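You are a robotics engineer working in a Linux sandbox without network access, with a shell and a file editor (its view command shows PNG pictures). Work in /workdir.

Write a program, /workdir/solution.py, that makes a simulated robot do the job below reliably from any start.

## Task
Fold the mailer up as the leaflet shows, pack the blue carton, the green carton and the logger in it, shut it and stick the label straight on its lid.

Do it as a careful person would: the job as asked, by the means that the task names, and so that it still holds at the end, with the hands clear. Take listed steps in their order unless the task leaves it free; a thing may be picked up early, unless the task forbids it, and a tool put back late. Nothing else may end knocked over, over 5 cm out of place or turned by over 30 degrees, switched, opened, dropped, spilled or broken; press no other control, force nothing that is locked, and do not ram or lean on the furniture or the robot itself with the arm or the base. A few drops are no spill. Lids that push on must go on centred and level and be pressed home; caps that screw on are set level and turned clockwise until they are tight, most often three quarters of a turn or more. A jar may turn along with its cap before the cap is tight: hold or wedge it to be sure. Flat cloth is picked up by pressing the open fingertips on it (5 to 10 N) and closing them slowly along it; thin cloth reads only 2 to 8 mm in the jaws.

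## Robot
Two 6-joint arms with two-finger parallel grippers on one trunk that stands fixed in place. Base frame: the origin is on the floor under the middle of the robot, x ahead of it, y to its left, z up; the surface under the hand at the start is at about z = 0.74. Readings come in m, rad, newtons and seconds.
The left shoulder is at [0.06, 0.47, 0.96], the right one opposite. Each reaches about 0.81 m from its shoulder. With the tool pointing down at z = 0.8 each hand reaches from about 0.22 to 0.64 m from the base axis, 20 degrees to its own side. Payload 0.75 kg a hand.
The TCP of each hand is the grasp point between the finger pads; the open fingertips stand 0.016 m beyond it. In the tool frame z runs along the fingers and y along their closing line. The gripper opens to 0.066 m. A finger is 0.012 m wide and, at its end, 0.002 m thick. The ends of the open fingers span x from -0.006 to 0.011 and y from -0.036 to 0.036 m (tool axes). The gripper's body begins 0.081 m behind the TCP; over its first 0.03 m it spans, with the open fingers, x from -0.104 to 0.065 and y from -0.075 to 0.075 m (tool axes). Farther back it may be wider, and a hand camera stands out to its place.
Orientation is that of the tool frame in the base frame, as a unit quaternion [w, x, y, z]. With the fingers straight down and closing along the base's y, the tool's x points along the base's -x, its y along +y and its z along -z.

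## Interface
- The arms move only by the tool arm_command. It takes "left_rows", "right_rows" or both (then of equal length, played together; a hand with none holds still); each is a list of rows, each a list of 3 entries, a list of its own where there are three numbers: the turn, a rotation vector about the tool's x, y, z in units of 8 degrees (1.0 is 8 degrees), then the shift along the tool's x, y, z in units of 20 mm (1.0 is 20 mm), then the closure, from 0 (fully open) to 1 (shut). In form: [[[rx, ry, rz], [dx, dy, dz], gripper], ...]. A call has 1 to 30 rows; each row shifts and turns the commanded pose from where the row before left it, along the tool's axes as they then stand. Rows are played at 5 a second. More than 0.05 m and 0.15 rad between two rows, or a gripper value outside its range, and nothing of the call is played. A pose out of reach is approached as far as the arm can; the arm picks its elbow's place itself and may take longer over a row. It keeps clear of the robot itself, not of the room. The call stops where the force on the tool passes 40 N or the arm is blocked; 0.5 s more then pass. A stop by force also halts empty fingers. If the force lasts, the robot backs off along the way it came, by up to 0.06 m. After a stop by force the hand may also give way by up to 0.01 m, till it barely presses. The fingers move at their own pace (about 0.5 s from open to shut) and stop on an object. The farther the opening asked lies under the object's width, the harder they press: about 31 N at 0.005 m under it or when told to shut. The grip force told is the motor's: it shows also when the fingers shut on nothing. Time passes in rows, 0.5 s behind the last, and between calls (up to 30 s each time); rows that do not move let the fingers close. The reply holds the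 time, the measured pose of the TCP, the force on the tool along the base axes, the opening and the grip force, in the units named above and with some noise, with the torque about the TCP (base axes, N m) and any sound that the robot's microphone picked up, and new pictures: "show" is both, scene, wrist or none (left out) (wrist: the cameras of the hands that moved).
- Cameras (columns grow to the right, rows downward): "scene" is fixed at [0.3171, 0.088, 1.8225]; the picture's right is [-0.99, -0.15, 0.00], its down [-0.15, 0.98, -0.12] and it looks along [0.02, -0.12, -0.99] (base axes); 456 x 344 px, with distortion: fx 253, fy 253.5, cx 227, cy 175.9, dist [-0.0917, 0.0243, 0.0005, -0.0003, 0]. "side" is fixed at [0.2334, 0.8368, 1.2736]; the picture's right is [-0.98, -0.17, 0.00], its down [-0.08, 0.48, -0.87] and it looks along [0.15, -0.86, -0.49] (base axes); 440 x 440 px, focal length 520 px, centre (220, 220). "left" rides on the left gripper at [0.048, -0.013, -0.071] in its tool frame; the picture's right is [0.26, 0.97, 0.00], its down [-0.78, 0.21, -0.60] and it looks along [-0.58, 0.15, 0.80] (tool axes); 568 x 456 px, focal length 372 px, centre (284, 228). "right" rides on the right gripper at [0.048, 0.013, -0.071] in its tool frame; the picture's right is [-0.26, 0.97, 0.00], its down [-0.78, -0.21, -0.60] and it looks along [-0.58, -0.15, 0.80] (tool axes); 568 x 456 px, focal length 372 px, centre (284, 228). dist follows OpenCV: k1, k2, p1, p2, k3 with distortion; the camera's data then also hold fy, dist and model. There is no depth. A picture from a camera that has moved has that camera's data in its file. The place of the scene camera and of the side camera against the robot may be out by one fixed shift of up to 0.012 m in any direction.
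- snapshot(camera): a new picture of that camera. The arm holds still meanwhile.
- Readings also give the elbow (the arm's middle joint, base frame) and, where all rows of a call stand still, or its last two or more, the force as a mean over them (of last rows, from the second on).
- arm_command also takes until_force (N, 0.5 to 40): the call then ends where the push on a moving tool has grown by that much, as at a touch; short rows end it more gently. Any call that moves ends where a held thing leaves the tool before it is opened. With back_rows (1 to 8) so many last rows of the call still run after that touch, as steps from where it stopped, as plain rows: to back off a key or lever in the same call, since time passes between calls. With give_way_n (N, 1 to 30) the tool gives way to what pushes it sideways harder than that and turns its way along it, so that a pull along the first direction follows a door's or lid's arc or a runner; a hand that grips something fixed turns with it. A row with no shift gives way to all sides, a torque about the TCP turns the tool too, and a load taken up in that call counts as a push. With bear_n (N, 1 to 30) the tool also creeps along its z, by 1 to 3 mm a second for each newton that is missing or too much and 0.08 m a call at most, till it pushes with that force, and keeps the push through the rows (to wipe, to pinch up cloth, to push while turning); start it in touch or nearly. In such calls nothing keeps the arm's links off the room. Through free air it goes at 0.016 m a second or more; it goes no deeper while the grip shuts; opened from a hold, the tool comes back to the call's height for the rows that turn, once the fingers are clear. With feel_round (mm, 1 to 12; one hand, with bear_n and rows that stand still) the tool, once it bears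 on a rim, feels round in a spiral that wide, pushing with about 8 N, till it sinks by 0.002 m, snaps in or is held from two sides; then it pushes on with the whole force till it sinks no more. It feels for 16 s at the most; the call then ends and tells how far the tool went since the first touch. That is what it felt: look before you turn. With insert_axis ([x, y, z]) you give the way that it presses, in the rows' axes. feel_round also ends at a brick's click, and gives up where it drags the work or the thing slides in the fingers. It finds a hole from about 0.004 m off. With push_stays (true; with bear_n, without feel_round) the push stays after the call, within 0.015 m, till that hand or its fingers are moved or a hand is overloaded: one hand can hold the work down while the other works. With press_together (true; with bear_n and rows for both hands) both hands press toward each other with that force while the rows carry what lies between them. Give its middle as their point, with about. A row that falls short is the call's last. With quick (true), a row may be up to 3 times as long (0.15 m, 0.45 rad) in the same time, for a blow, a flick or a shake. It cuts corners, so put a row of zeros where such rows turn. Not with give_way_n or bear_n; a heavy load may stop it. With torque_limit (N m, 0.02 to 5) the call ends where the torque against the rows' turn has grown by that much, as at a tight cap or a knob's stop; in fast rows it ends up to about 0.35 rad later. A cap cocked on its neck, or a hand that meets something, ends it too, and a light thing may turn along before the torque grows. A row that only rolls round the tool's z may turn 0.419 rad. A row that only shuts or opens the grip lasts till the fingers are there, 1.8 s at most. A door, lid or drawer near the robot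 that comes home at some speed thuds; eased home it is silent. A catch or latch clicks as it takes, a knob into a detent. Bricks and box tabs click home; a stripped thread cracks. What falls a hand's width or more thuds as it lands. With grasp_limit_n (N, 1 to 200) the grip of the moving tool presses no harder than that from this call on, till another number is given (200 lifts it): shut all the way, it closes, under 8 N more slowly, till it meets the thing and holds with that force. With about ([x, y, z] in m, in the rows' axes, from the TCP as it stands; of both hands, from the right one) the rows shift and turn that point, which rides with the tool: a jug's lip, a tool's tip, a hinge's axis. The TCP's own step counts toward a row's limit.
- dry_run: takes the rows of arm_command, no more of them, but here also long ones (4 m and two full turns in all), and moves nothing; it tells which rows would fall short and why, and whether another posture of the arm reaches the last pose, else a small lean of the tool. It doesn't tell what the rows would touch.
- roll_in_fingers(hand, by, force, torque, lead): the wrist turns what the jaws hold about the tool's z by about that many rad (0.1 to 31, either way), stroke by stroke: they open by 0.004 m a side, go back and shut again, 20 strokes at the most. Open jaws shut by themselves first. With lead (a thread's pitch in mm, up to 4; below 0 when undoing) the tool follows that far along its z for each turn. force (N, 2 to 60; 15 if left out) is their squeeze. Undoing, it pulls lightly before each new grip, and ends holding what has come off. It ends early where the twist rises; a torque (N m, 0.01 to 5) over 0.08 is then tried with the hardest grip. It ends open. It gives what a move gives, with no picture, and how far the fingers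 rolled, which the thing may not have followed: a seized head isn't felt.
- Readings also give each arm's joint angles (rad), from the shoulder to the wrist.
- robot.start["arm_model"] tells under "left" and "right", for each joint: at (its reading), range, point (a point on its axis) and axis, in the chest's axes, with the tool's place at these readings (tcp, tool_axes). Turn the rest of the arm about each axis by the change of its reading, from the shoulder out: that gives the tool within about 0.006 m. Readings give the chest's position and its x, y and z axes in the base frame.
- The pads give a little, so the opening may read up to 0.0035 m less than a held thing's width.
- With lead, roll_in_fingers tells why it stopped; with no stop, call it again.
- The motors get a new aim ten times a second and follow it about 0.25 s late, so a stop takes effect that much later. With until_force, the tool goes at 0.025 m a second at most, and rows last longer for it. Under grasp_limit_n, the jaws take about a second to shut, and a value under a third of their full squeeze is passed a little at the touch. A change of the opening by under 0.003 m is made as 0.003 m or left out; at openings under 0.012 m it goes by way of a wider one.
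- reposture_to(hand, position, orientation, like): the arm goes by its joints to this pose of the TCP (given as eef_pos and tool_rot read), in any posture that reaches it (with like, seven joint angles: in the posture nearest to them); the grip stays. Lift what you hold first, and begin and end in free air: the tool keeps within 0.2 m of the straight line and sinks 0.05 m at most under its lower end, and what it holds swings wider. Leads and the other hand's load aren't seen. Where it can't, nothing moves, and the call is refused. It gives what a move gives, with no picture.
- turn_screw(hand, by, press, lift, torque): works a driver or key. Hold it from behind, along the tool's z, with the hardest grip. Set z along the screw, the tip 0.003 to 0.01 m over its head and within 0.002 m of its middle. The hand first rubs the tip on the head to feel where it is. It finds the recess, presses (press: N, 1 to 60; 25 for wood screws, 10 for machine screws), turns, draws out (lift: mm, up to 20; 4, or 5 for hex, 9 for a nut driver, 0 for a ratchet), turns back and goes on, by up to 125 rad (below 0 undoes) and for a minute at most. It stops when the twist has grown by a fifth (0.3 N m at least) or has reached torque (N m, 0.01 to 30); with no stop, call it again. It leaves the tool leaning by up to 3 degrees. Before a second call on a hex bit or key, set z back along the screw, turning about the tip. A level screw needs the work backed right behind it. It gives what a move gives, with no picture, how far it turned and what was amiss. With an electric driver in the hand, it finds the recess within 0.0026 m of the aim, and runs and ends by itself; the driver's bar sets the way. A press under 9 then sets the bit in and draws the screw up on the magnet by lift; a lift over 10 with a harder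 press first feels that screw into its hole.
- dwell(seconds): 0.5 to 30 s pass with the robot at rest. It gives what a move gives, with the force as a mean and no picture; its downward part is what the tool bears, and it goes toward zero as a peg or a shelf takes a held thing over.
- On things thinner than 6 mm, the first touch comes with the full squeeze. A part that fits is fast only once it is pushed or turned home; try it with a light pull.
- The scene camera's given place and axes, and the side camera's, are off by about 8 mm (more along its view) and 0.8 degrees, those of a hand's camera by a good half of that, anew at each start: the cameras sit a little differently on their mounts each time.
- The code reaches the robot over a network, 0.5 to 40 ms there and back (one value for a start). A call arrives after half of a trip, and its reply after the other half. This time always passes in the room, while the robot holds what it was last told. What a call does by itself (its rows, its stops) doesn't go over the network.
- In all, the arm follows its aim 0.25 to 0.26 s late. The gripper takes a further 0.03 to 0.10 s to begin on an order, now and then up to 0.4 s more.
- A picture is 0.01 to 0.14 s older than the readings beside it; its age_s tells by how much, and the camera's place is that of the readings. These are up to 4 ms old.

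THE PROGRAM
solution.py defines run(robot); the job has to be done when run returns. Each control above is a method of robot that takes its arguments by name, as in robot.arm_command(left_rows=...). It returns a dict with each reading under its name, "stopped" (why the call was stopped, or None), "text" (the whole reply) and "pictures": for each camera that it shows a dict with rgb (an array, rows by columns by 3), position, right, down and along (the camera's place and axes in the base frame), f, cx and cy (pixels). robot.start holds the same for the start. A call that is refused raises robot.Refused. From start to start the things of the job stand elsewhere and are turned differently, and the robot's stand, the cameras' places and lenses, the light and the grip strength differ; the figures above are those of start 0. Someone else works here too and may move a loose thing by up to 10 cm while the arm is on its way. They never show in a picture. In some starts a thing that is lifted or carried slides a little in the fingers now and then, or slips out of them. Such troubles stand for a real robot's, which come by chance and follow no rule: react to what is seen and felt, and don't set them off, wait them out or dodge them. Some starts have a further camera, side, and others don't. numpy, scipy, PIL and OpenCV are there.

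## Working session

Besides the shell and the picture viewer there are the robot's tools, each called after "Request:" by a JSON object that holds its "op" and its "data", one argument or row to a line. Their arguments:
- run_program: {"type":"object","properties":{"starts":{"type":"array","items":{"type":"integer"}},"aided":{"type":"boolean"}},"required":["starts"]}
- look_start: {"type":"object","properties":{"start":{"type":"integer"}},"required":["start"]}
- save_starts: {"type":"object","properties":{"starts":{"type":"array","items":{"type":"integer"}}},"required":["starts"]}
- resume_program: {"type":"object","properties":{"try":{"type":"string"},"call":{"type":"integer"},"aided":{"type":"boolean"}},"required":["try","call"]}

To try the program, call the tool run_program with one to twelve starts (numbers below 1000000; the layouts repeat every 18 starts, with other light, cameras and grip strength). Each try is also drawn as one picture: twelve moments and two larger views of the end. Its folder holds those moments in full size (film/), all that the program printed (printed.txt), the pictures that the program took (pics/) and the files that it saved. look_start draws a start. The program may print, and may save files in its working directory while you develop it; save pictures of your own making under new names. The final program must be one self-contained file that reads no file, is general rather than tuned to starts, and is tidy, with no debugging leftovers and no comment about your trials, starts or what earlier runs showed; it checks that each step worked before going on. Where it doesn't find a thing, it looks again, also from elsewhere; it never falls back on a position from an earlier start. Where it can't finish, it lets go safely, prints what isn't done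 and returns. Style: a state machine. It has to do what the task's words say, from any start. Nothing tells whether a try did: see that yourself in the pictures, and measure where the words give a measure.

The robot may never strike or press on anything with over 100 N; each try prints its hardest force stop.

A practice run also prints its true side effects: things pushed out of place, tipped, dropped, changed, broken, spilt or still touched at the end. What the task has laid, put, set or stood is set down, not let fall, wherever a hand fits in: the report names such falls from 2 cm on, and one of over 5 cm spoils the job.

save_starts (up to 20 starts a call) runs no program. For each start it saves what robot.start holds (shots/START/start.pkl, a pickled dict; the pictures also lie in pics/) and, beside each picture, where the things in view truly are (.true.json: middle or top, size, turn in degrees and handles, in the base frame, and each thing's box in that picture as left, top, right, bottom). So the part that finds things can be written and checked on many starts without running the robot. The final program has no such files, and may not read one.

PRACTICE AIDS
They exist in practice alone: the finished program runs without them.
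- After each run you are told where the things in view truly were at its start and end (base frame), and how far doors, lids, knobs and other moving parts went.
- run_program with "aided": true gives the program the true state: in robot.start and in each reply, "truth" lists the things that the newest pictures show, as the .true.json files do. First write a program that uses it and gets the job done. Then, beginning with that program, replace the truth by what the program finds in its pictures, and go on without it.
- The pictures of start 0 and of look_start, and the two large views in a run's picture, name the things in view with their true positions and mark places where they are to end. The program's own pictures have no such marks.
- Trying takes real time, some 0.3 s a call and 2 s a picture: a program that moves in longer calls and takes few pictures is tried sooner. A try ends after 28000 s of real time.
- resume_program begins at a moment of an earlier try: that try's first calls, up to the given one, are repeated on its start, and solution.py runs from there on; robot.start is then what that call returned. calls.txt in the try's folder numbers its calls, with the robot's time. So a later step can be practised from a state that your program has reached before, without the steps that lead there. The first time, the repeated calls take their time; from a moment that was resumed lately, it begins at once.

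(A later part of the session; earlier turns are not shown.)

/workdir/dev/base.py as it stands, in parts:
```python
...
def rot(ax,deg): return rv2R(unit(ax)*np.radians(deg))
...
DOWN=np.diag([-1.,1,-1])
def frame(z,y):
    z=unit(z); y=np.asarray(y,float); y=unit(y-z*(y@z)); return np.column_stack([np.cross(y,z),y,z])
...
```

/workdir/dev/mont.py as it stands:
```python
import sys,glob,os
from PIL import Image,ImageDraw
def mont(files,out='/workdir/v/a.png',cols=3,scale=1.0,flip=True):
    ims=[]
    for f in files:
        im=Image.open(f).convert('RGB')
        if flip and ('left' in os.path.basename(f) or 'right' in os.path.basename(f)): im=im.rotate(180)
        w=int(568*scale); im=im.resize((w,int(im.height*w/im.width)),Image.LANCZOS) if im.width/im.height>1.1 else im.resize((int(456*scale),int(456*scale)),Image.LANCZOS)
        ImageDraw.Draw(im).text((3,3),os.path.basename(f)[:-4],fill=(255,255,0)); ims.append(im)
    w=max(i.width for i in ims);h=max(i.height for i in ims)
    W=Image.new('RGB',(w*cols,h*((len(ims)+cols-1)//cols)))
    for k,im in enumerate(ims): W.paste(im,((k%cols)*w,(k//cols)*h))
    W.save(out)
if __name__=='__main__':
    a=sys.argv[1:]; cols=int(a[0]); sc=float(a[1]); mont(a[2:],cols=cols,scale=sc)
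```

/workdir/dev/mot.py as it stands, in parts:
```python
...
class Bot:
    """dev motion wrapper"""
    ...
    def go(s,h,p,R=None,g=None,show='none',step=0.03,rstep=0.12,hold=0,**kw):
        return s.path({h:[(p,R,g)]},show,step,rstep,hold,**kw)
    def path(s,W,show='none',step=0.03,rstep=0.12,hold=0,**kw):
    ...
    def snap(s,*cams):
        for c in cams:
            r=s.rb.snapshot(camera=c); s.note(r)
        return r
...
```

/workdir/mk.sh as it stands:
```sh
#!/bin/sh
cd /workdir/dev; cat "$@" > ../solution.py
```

View /workdir/v/a.png

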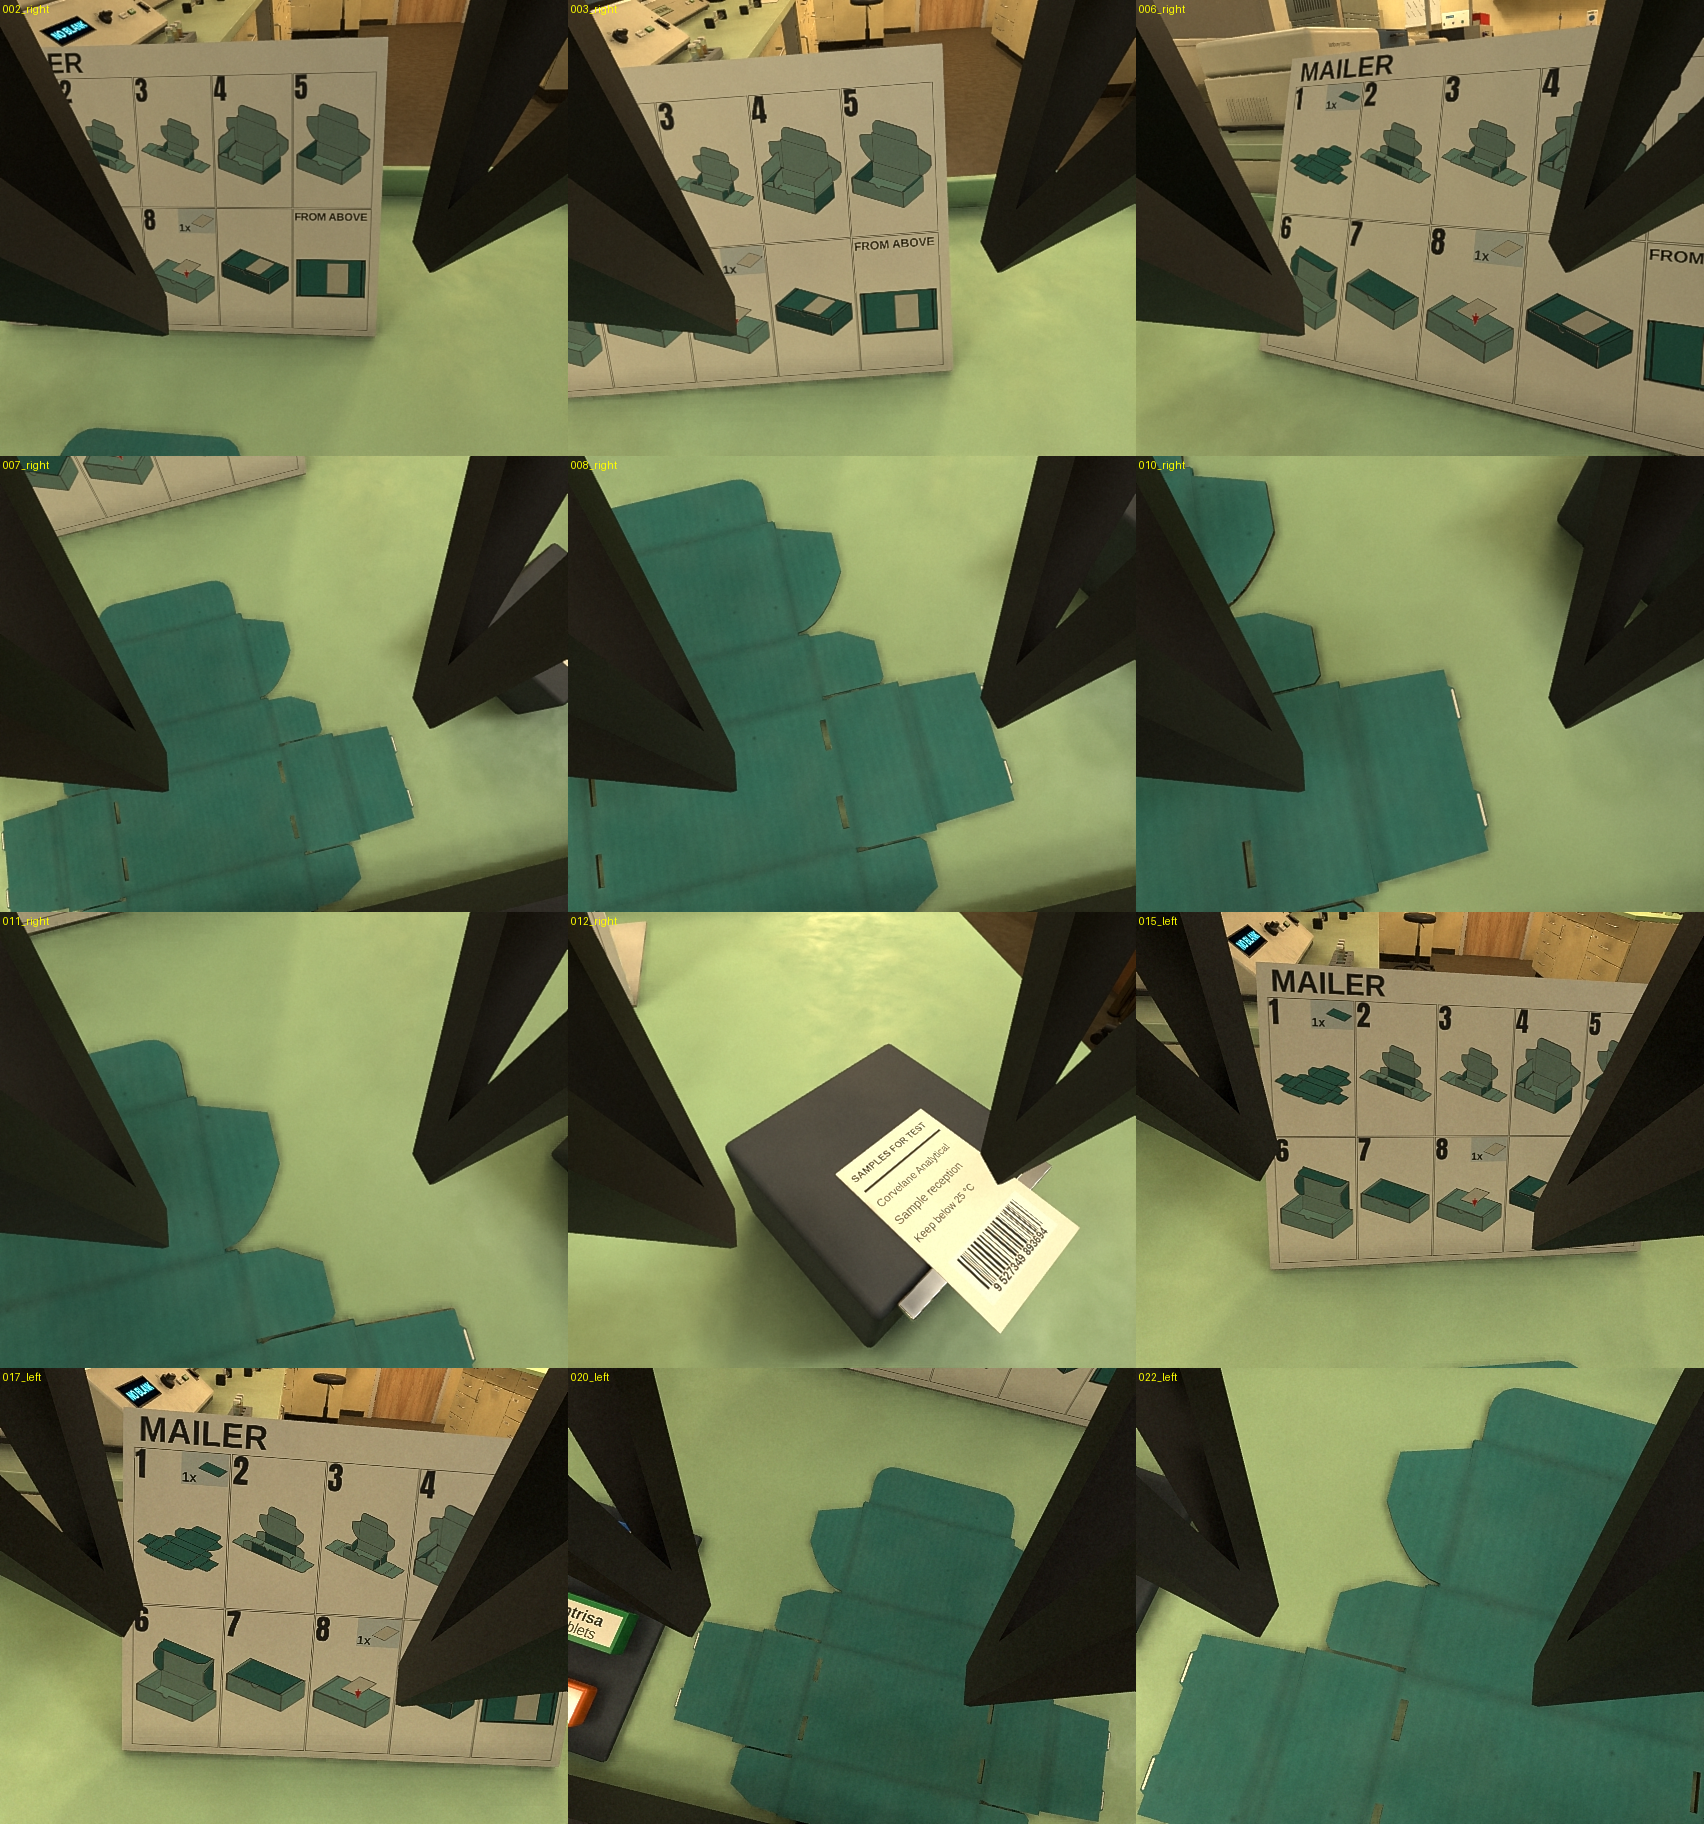

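```bash
cd /workdir; python3 -c "
from PIL import Image
P='runs/003_start5/pics/'
a=Image.open(P+'018_left.png').rotate(180); b=Image.open(P+'005_right.png').rotate(180); c=Image.open(P+'019_left.png').rotate(180)
W=Image.new('RGB',(1700,1400))
W.paste(a.crop((100,30,500,400)).resize((850,786),Image.LANCZOS),(0,0))
W.paste(b.crop((60,0,460,370)).resize((850,786),Image.LANCZOS),(850,0))
W.paste(c.crop((60,60,460,340)).resize((850,595),Image.LANCZOS),(0,790))
d=Image.open(P+'003_right.png').rotate(180)
W.paste(d.crop((150,220,400,390)).resize((850,578),Image.LANCZOS),(850,790))
W.save('v/a.png')"
```

```text
(no output)
```

View /workdir/v/a.png

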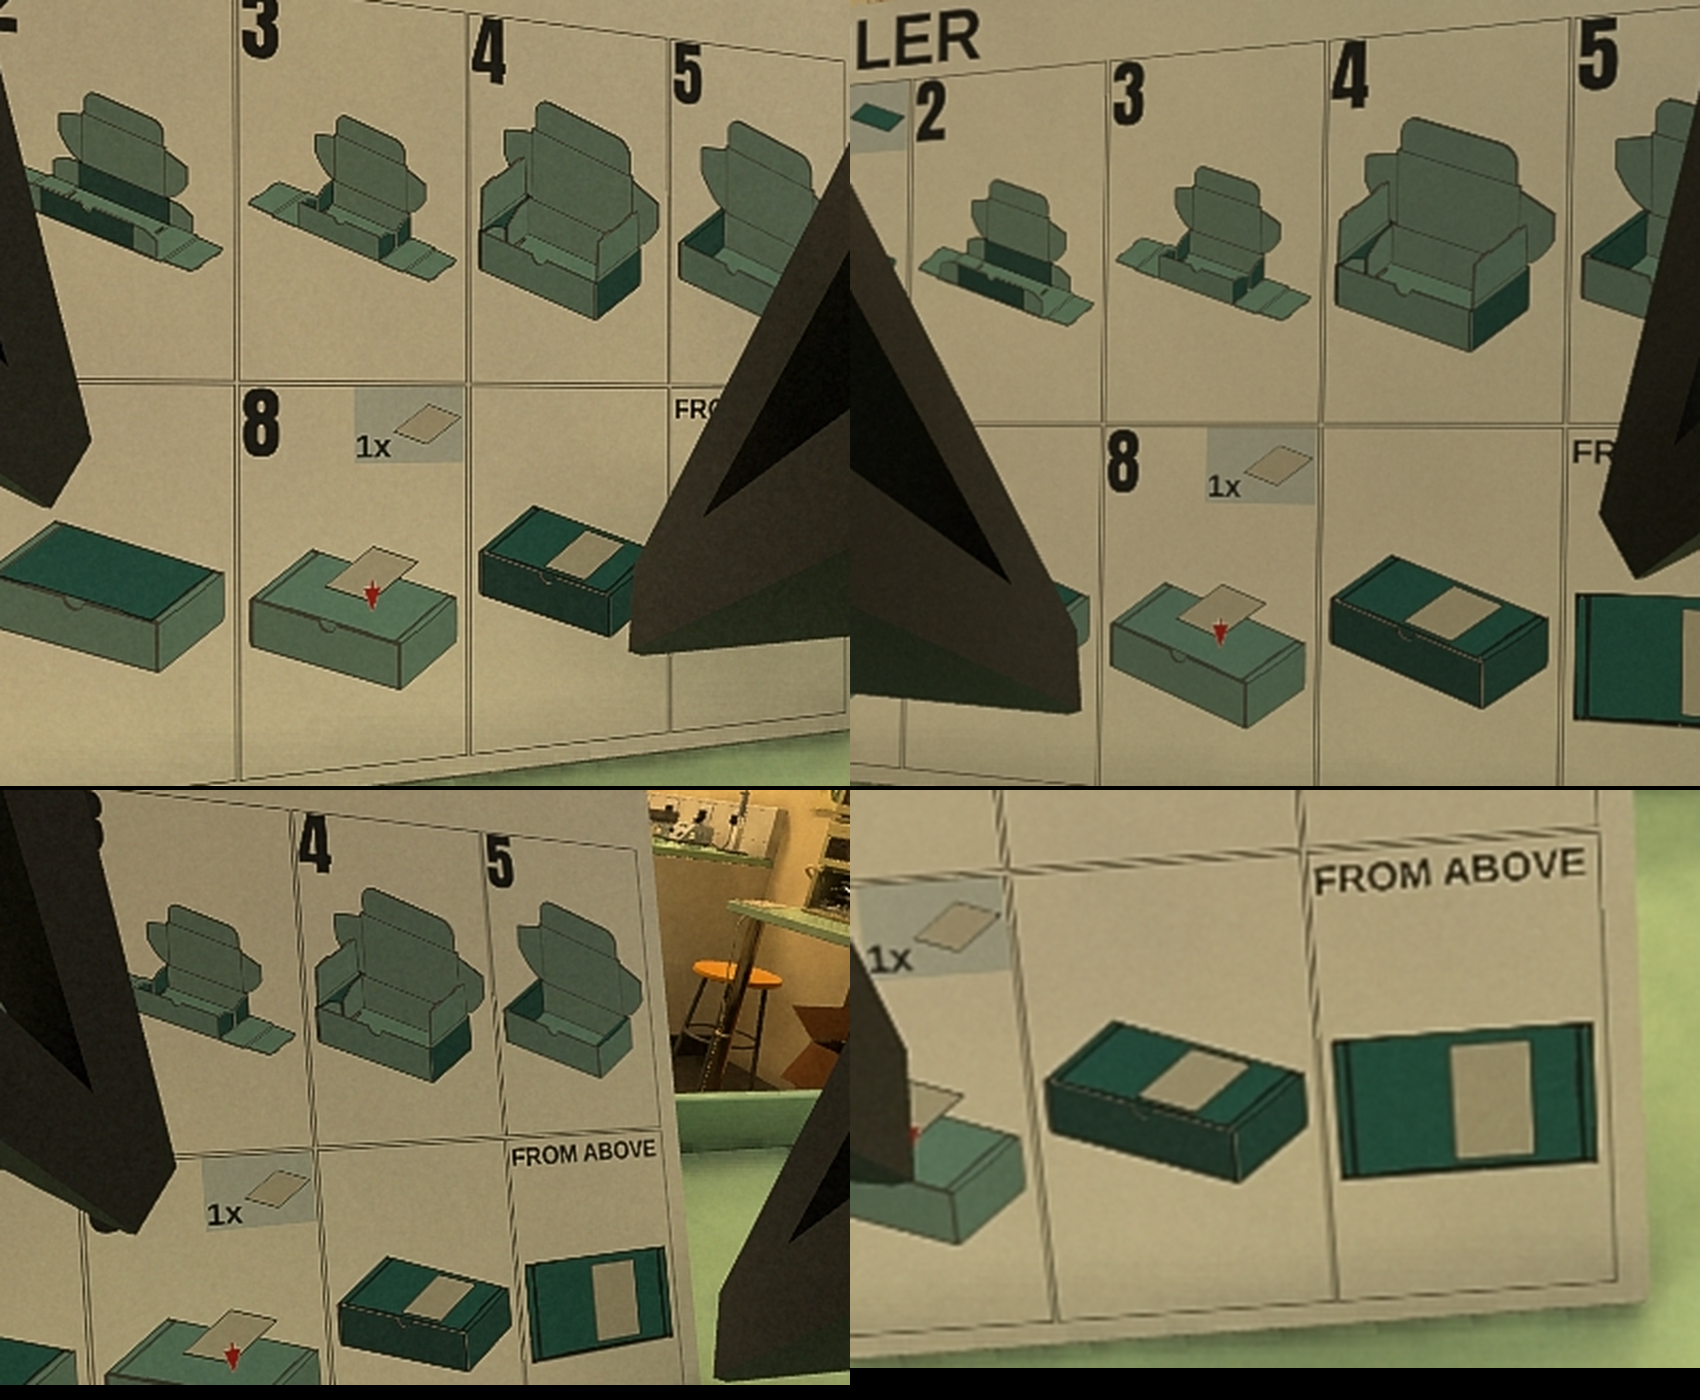

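```bash
cd /workdir; cat > dev/t2.py <<'EOF'
import sys; sys.path.insert(0,'dev')
from base import *
import json,glob,collections
D=collections.defaultdict(list)
for s in range(18):
    T={}
    for f in glob.glob(f'shots/{s}/pics/*.true.json'):
        for t in json.load(open(f))['things']: T[t['name']]=t
    m=T['mailer']; R=rot(Z,m['yaw']+90); c=np.array(m['centre']); c[2]=0.74
    for n,t in T.items():
        if 'pivot' in t: D[n].append(np.r_[R.T@(t['centre']-c),R.T@(t['pivot']-c),R.T@(t['handles'][0]-c) if 'handles' in t else [0,0,0]])
    if 'label feeder' in T: f=T['label feeder'];l=T['label'];print(s,f['size'],f['foot_top_z'],np.round(rot(Z,f['yaw']+90).T@(np.array(l['centre'])-f['centre']),4),l['yaw']-f['yaw'])
for n in sorted(D): print(n,len(D[n]),np.round(np.mean(D[n],0)*1000,1))
EOF
python3 dev/t2.py
cat > dev/cam.py <<'EOF'
def project(pic,P):
    d=np.asarray(P,float)-pic['position']
    z=d@pic['along']; x=d@pic['right']/z; y=d@pic['down']/z
    if 'dist' in pic:
        k1,k2,p1,p2,k3=pic['dist']; r=x*x+y*y; k=1+r*(k1+r*(k2+r*k3))
        x,y=x*k+2*p1*x*y+p2*(r+2*x*x),y*k+p1*(r+2*y*y)+2*p2*x*y
    return np.stack([pic['f']*x+pic['cx'],pic.get('fy',pic['f'])*y+pic['cy']],-1)
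def ortho(pic,c,yaw,z,ur,vr,res):
    """picture of the plane z: rows go from +u down to -u, columns from +v to -v"""
    U,V=np.meshgrid(np.arange(ur[1],ur[0],-res),np.arange(vr[1],vr[0],-res),indexing='ij')
    P=np.stack([U,V,0*U],-1)@rot(Z,yaw).T+[c[0],c[1],z]
    q=project(pic,P).astype(np.float32)
    return cv2.remap(pic['rgb'],q[...,0],q[...,1],cv2.INTER_CUBIC)
EOF
cat > dev/t3.py <<'EOF'
import sys; sys.path.insert(0,'dev')
from base import *
exec(open('dev/cam.py').read())
import pickle
from PIL import Image
L=pickle.load(open('runs/003_start5/log.pkl','rb')) if 0 else None
import json,glob
def load(f):
    p={k:(np.array(v) if isinstance(v,list) else v) for k,v in json.load(open(f[:-4]+'.json')).items()}; p['rgb']=np.array(Image.open(f).convert('RGB')); return p
ims=[ortho(load('runs/003_start5/pics/'+n+'.png'),(0.283,0.015),0,0.7425,(-0.16,0.30),(-0.26,0.26),0.0006) for n in ('007_right','020_left','025_side','024_scene')]
Image.fromarray(np.vstack([np.hstack(ims[:2]),np.hstack(ims[2:])])).save('v/a.png')
EOF
python3 dev/t3.py; ls runs/003_start5
```

```text
mailer back wall 17 [81.6 -0.   1.  54.   0.1  1.   0.   0.   0. ]
mailer front wall 18 [-81.3   0.2   1.  -54.1   0.    1.    0.    0.    0. ]
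mailer left back ear 5 [ 80.2 116.1   1.   82.3  92.5   1.   76.3 134.6   1. ]
mailer left front ear 10 [-80.1 116.    1.  -82.3  92.5   1.  -76.3 134.4   1. ]
mailer left inner wall 9 [  0.6 184.7   1.    0.4 157.3   1.    0.6 203.9   1. ]
mailer left lid wing 2 [162.5 104.2   1.  159.9  84.2   1.  174.  121.7   1. ]
mailer left outer wall 11 [ 0.000e+00  1.237e+02  1.000e+00 -1.000e-01  9.600e+01  1.000e+00
  0.000e+00  0.000e+00  0.000e+00]
mailer left wall top 8 [1.000e-01 1.544e+02 1.000e+00 1.000e-01 1.509e+02 1.000e+00 0.000e+00
 0.000e+00 0.000e+00]
mailer lid 6 [ 1.615e+02  0.000e+00  1.000e+00  1.089e+02 -1.000e-01  1.000e+00
  0.000e+00  0.000e+00  0.000e+00]
mailer right back ear 15 [  80.1 -116.1    1.    82.1  -92.4    1.    76.1 -134.4    1. ]
mailer right front ear 15 [ -80.2 -116.1    1.   -82.1  -92.3    1.   -76.2 -134.3    1. ]
mailer right inner wall 11 [-0.000e+00 -1.847e+02  1.000e+00 -2.000e-01 -1.576e+02  1.000e+00
  0.000e+00 -2.039e+02  1.000e+00]
mailer right lid wing 6 [ 162.2 -104.3    1.   159.7  -84.5    1.   173.7 -122.3    1. ]
mailer right outer wall 18 [-2.000e-01 -1.234e+02  1.000e+00 -1.000e-01 -9.560e+01  1.000e+00
  0.000e+00  0.000e+00  0.000e+00]
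mailer right wall top 17 [-1.000e-01 -1.543e+02  1.000e+00 -2.000e-01 -1.506e+02  1.000e+00
  0.000e+00  0.000e+00  0.000e+00]
calls.txt
film
film.png
log.pkl
pics
printed.txt
solution.py
```

View /workdir/v/a.png

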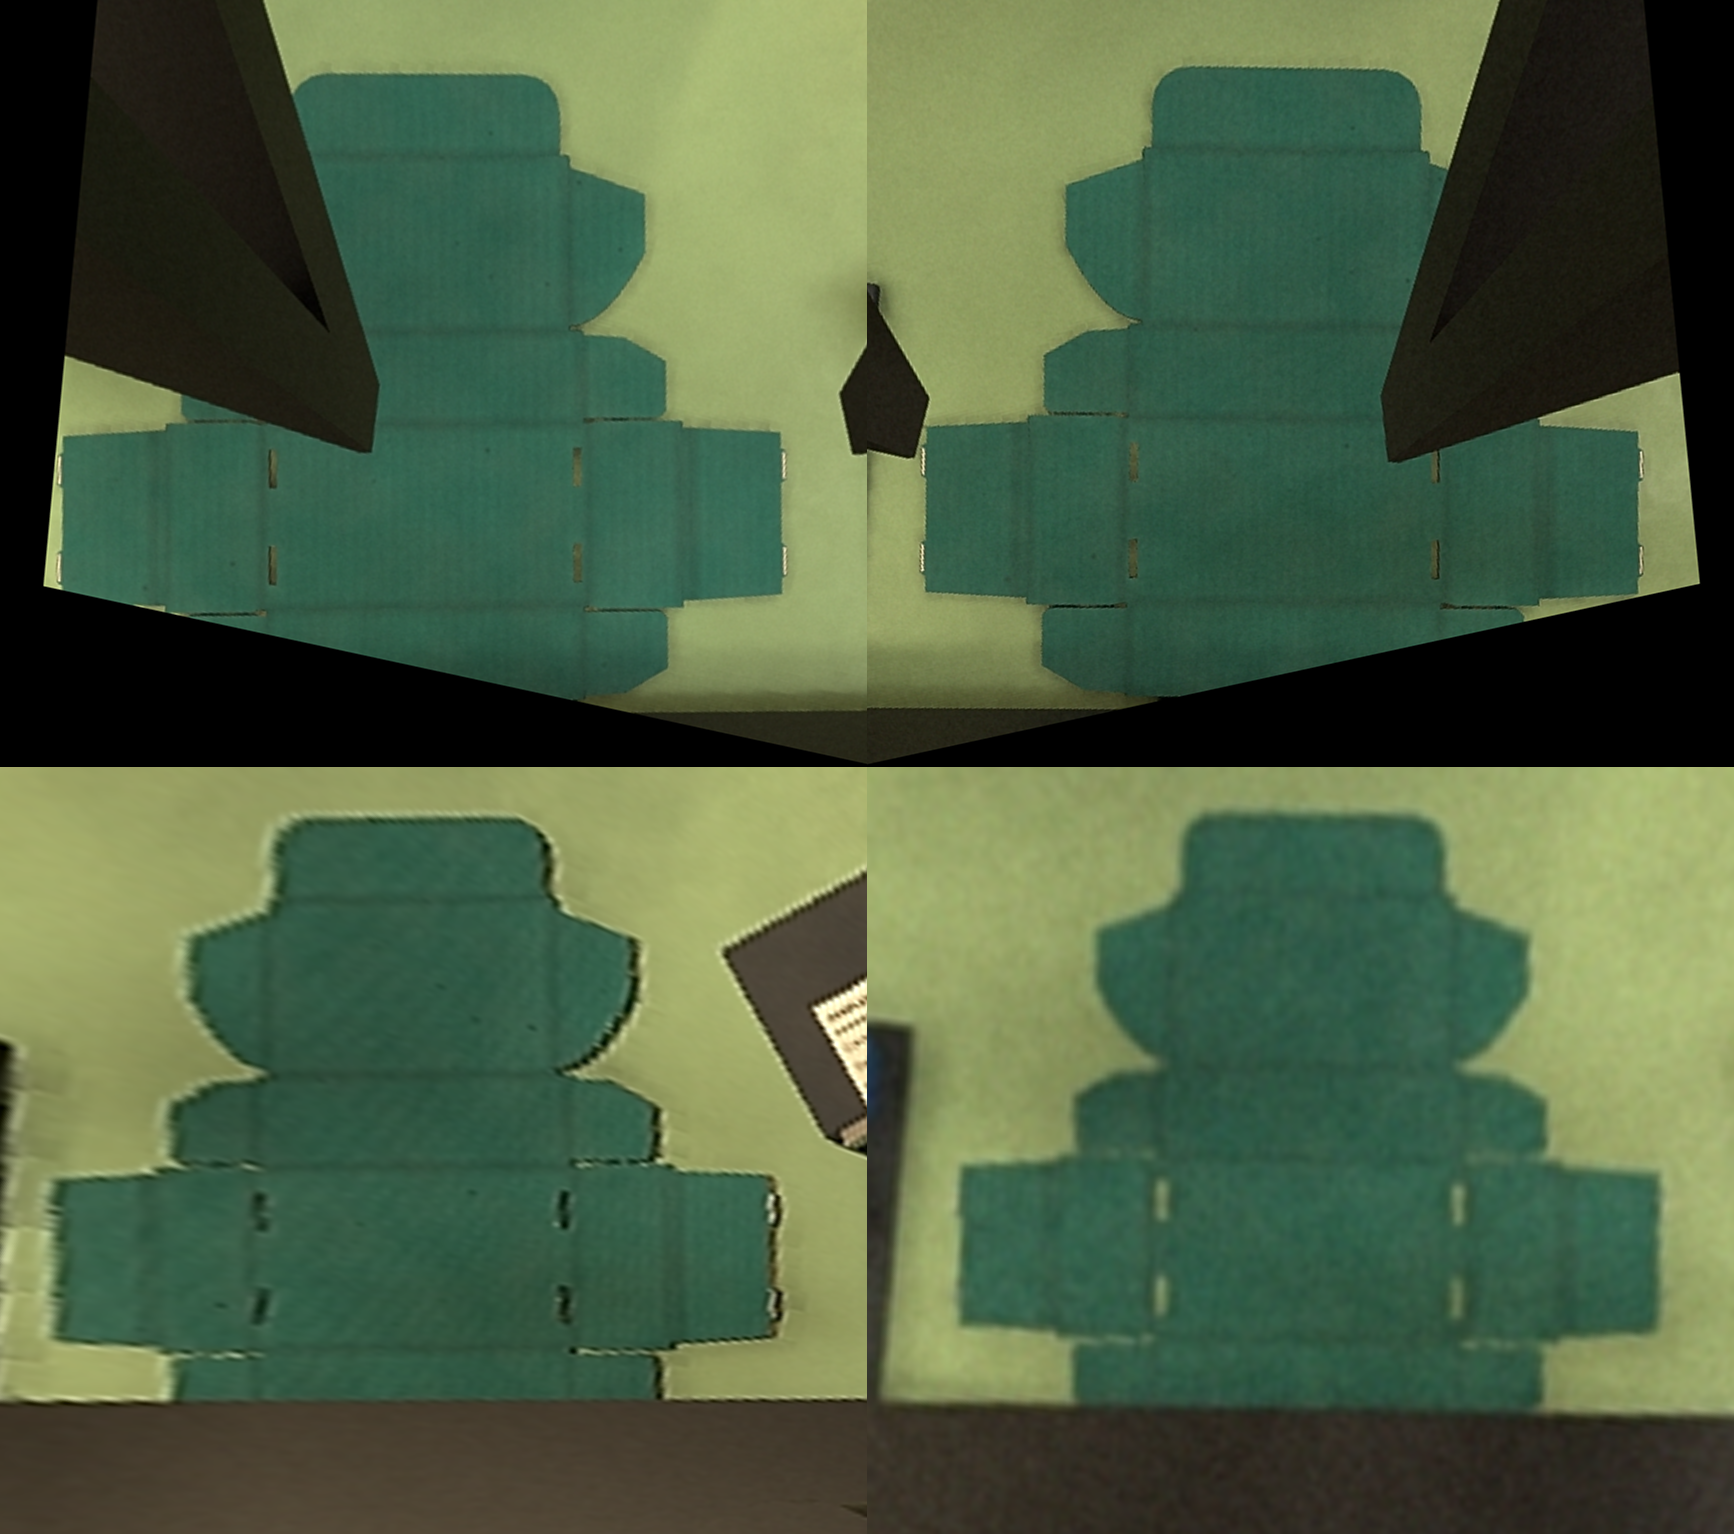

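```bash
cd /workdir; cat > dev/e2.py <<'EOF'
def run(robot):
    b=Bot(robot)
    # right gripper lies level, pointing to +x, left camera looks down on it
    b.go('left',[0.3,0.35,1.1],DOWN)
    b.go('right',[0.36,-0.1,0.92],frame([0,1,-0.001],[1,0,0]) if 0 else rot(X,80)@DOWN)
    b.go('left',[0.36,0.02,1.12],rot(X,-45)@rot(Y,25)@DOWN,show='wrist')
    b.snap('scene')
    b.go('right',None,None,g=1,hold=3); b.snap('left','right')
    b.go('right',None,rot(X,80)@DOWN@rot(Z,90),g=1); b.snap('left','scene')
    b.go('right',None,None,g=0,hold=3); b.snap('left')
    b.go('right',None,rot(X,80)@DOWN@rot(Z,-90),g=1); b.snap('left','scene')
    b.go('left',[0.3,0.4,1.1],DOWN)
    b.go('right',[0.3,0.03,0.95],rot(X,20)@DOWN,g=1); b.snap('side')
    b.go('right',None,rot(X,20)@DOWN@rot(Z,90),g=1); b.snap('side')
    b.go('right',[0.3,-0.1,0.95],rot(Y,60)@DOWN,g=0,show='wrist')
    b.go('right',[0.25,-0.15,0.9],rot(Y,70)@DOWN,g=0,show='wrist')
    b.go('right',[0.25,-0.15,1.0],rot(Y,40)@DOWN,g=0,show='wrist')
EOF
./mk.sh base.py mot.py e2.py
```

```text
(no output)
```

Request:
{"op": "run_program", "data": {
  "starts": [0]
}}

```text
start 0: the program ran to its end; ended at 37 s after 23 calls; force stops 0; side effects: none; picture: runs/004_start0/film.png
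truly, at the start (base frame, m): mailer middle [0.334, -0.028, 0.741], turned -114.0 degrees; blue carton middle [0.273, 0.338, 0.763], turned 86.0 degrees; mailer inside top [0.338, -0.03, 0.743], turned -114.0 degrees; green carton middle [0.348, 0.332, 0.758], turned 86.0 degrees; logger middle [0.419, 0.327, 0.757], turned 86.0 degrees; label middle [0.395, -0.325, 0.815], turned -70.0 degrees; mailer front wall middle [0.26, 0.005, 0.741], turned to 0.0 degrees (shut 90.0, open 0.0); mailer right outer wall middle [0.283, -0.141, 0.741], turned to -0.0 degrees (shut 90.0, open 0.0); mailer right front ear middle [0.213, -0.102, 0.741], turned to -0.0 degrees (shut 90.0, open 0.0); mailer right wall top middle [0.271, -0.169, 0.741], turned to 0.0 degrees (shut 90.0, open 0.0); mailer back wall middle [0.408, -0.062, 0.741], turned to -0.0 degrees (shut 90.0, open 0.0); mailer left front ear middle [0.308, 0.11, 0.741], turned to -0.0 degrees (shut 90.0, open 0.0); mailer right back ear middle [0.36, -0.167, 0.741], turned to 0.0 degrees (shut 90.0, open 0.0); mailer right inner wall middle [0.258, -0.197, 0.741], turned to 0.0 degrees (shut 90.0, open 0.0); mailer left inner wall middle [0.409, 0.14, 0.741], turned to 0.0 degrees (shut 90.0, open 0.0); mailer left wall top middle [0.397, 0.112, 0.741], turned to 0.0 degrees (shut 90.0, open 0.0)
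truly, at the end (base frame, m): mailer middle [0.334, -0.028, 0.741], turned -114.0 degrees; blue carton middle [0.273, 0.338, 0.763], turned 86.0 degrees; mailer inside top [0.338, -0.03, 0.743], turned -114.0 degrees; green carton middle [0.348, 0.332, 0.758], turned 86.0 degrees; logger middle [0.419, 0.327, 0.757], turned 86.0 degrees; label middle [0.395, -0.325, 0.815], turned -70.0 degrees; mailer right wall top middle [0.271, -0.169, 0.741], turned to 0.0 degrees (shut 90.0, open 0.0); mailer right outer wall middle [0.283, -0.141, 0.741], turned to -0.0 degrees (shut 90.0, open 0.0); mailer right inner wall middle [0.258, -0.197, 0.741], turned to 0.0 degrees (shut 90.0, open 0.0); mailer right front ear middle [0.213, -0.102, 0.741], turned to -0.0 degrees (shut 90.0, open 0.0); mailer right back ear middle [0.36, -0.167, 0.741], turned to 0.0 degrees (shut 90.0, open 0.0); mailer front wall middle [0.26, 0.005, 0.741], turned to 0.0 degrees (shut 90.0, open 0.0); mailer back wall middle [0.408, -0.062, 0.741], turned to -0.0 degrees (shut 90.0, open 0.0); mailer right lid wing middle [0.439, -0.19, 0.741], turned to 0.0 degrees (shut 90.0, open 0.0); label feeder middle [0.431, -0.312, 0.777], turned -70.0 degrees; mailer lid middle [0.481, -0.095, 0.741], turned to -0.0 degrees (shut 90.0, open 0.0)
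truly, parts that move: mailer front wall turns from 90 (shut) to 0 (open) degrees: 0 at the start, 0 to 0 on the way, 0 at the end; mailer right outer wall turns from 90 (shut) to 0 (open) degrees: -0 at the start, -0 to -0 on the way, -0 at the end; mailer right front ear turns from 90 (shut) to 0 (open) degrees: -0 at the start, -0 to -0 on the way, -0 at the end; mailer right wall top turns from 90 (shut) to 0 (open) degrees: 0 at the start, 0 to 0 on the way, 0 at the end; mailer back wall turns from 90 (shut) to 0 (open) degrees: -0 at the start, -0 to -0 on the way, -0 at the end; mailer left front ear turns from 90 (shut) to 0 (open) degrees: -0 at the start, -0 to -0 on the way, -0 at the end; mailer right back ear turns from 90 (shut) to 0 (open) degrees: 0 at the start, 0 to 0 on the way, 0 at the end; mailer right inner wall turns from 90 (shut) to 0 (open) degrees: 0 at the start, 0 to 0 on the way, 0 at the end
1 l got [0.3007 0.3492 1.0977] err [ 0.7 -0.8 -2.3] [-0.3 -0.1  0.1] F [6.3, -3.7, 3.4] w 0.066  1.7
2 r got [ 0.3588 -0.097   0.9255] err [-1.2  3.   5.5] [ 0.3 -0.3  0.4] F [1.3, 0.4, 2.9] w 0.066  4.7
3 l got [0.3616 0.0223 1.1196] err [ 1.6  2.3 -0.4] [ 0.7 -0.4  0.4] F [-11.4, 9.8, -6.0] w 0.066  7.6
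4 r got [ 0.359  -0.0973  0.9242] err [-1.   2.7  4.2] [ 0.6 -0.1  0.1] F [-1.5, 0.2, 3.2] w 0.0  9.3
5 r got [ 0.3589 -0.0978  0.9239] err [-1.1  2.2  3.9] [ 0.5 -0.2  0.4] F [-0.4, -0.8, 1.5] w 0.0  12.6
6 r got [ 0.3594 -0.0978  0.9239] err [-0.6  2.2  3.9] [ 0.6 -0.1  0.1] F [2.1, 0.8, 0.5] w 0.066  14.4
7 r got [ 0.36   -0.0989  0.923 ] err [0.  1.1 3. ] [ 0.4 -0.1  0. ] F [1.7, 0.2, 1.2] w 0.0  20.3
8 l got [0.3015 0.3993 1.0998] err [ 1.5 -0.7 -0.2] [-0.7  0.5 -0.1] F [6.0, -1.5, 2.7] w 0.066  23.4
9 r got [0.3002 0.0281 0.9526] err [ 0.2 -1.9  2.6] [ 0.2 -0.3 -0.1] F [-4.7, -10.1, -1.5] w 0.0  27.2
10 r got [0.2999 0.0294 0.9521] err [-0.1 -0.6  2.1] [ 0.1 -0.3  0.2] F [-2.9, -4.8, -0.1] w 0.0  30.6
11 r got [ 0.2986 -0.099   0.9519] err [-1.4  1.   1.9] [ 0.1 -0.1 -0.5] F [-10.2, -7.5, 0.4] w 0.0657  34.1
12 r got [ 0.2479 -0.1478  0.8933] err [-2.1  2.2 -6.7] [-0.3  0.6  0.2] F [9.0, 7.6, -4.9] w 0.0657  35.2
13 r got [ 0.2486 -0.1514  0.9941] err [-1.4 -1.4 -5.9] [-0.3  1.3 -0.4] F [4.3, 3.5, -2.8] w 0.0657  36.7
```

```bash
cd /workdir; ls runs/004_start0/pics/*.png | xargs -n1 basename | tr '\n' ' '; python3 dev/mont.py 4 0.8 $(ls runs/004_start0/pics/*.png | grep -v 000_ | grep -v scene)
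```

```text
000_left.png 000_right.png 000_scene.png 000_side.png 003_left.png 005_scene.png 007_left.png 008_right.png 011_left.png 012_scene.png 014_left.png 017_left.png 018_scene.png 022_side.png 024_side.png 025_right.png 027_right.png 028_right.png 
```

View /workdir/v/a.png

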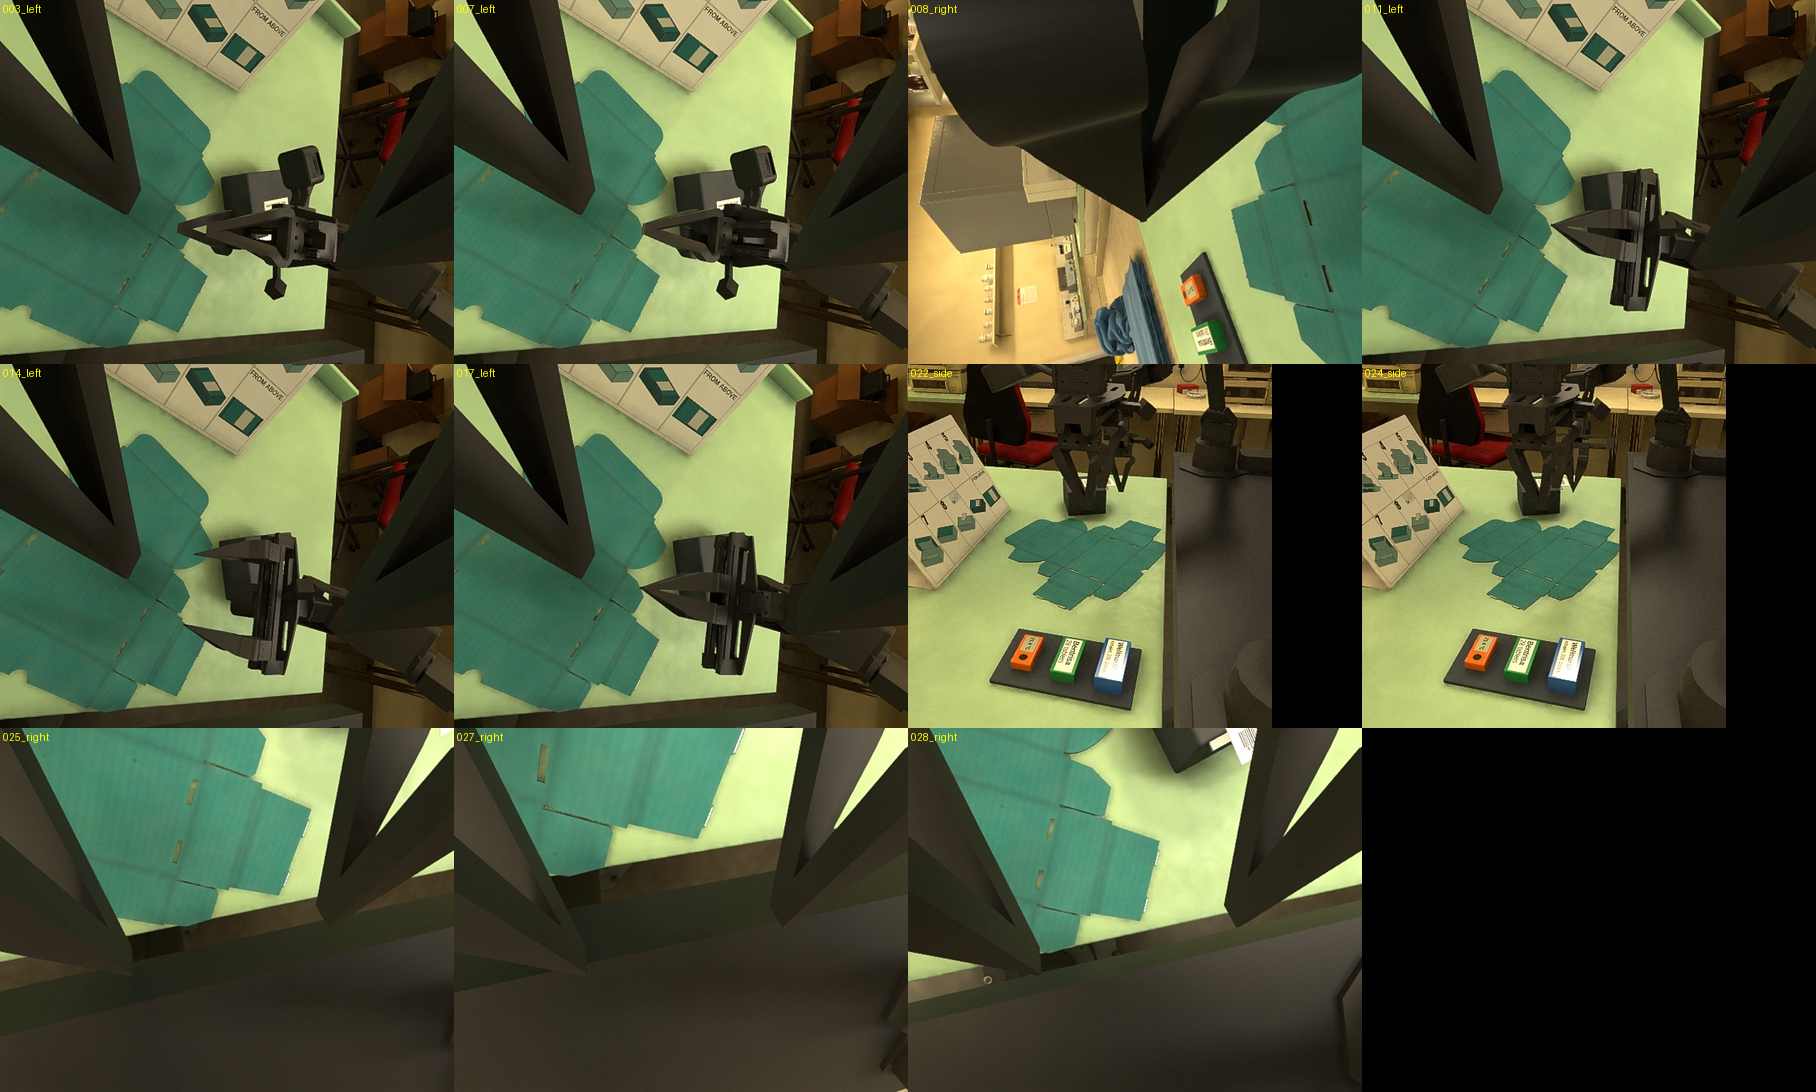

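```bash
cd /workdir; cat > dev/util.py <<'EOF'
import sys; sys.path.insert(0,'/workdir/dev')
from base import *
exec(open('/workdir/dev/cam.py').read())
import pickle,json,glob,os
from PIL import Image
def load(f):
    p={k:(np.array(v) if isinstance(v,list) else v) for k,v in json.load(open(f[:-4]+'.json')).items()}; p['rgb']=np.array(Image.open(f).convert('RGB')); return p
def ray(pic,px):
    return pic['along']+pic['right']*(px[0]-pic['cx'])/pic['f']+pic['down']*(px[1]-pic['cy'])/pic.get('fy',pic['f'])
EOF
cat > dev/t4.py <<'EOF'
from util import *
P='runs/004_start0/pics/'
def plane(n,p,R,ax):
    pic=load(P+n+'.png'); res=0.0003
    A,B=np.meshgrid(np.arange(-0.13,0.11,res),np.arange(0.03,-0.2,-res),indexing='ij')
    Q=p+A[...,None]*R[:,ax]+B[...,None]*R[:,2]
    q=project(pic,Q).astype(np.float32); im=cv2.remap(pic['rgb'],q[...,0],q[...,1],cv2.INTER_CUBIC)
    im=(255*(im/255.)**0.6).astype(np.uint8)
    for a in range(-120,110,20):
        y=int((a/1000+0.13)/res); cv2.line(im,(0,y),(im.shape[1],y),(255,0,0),1); cv2.putText(im,str(a),(0,y),0,0.5,(0,0,255))
    for b in range(20,-200,-20):
        x=int((0.03-b/1000)/res); cv2.line(im,(x,0),(x,im.shape[0]),(255,0,0),1); cv2.putText(im,str(b),(x,12),0,0.5,(0,0,255))
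    return im
R=rot(X,80.5)@DOWN; p=np.array([0.359,-0.0975,0.924])
Image.fromarray(np.hstack([plane('007_left',p,R,0),plane('011_left',p,R@rot(Z,90),1)])).save('v/a.png')
# plate edge: lines in flipped montage px (scale .8)
def pl(n,pts):
    pic=load(P+n+'.png'); r=[ray(pic,(567-x/0.8,455-y/0.8)) for x,y in pts]; nrm=np.cross(*r); return nrm/np.linalg.norm(nrm),pic['position']
L=[pl('025_right',[(0,1034-728),(454,925-728)]),pl('028_right',[(0,1020-728),(454,912-728)]),pl('027_right',[(0,1006-728),(454,895-728)])]
A=np.array([[n[0],n[2]] for n,c in L]); b=np.array([n@c-n[1]*-0.15 for n,c in L]); print(np.linalg.lstsq(A,b)[0], A,b)
EOF
PYTHONPATH=dev python3 dev/t4.py
```

```text
Traceback (most recent call last):
  File "/workdir/dev/t4.py", line 1, in <module>
    from util import *
  File "/workdir/dev/util.py", line 2, in <module>
    from base import *
  File "/workdir/dev/base.py", line 1, in <module>
    import numpy as np, cv2
ModuleNotFoundError: No module named 'cv2'
```

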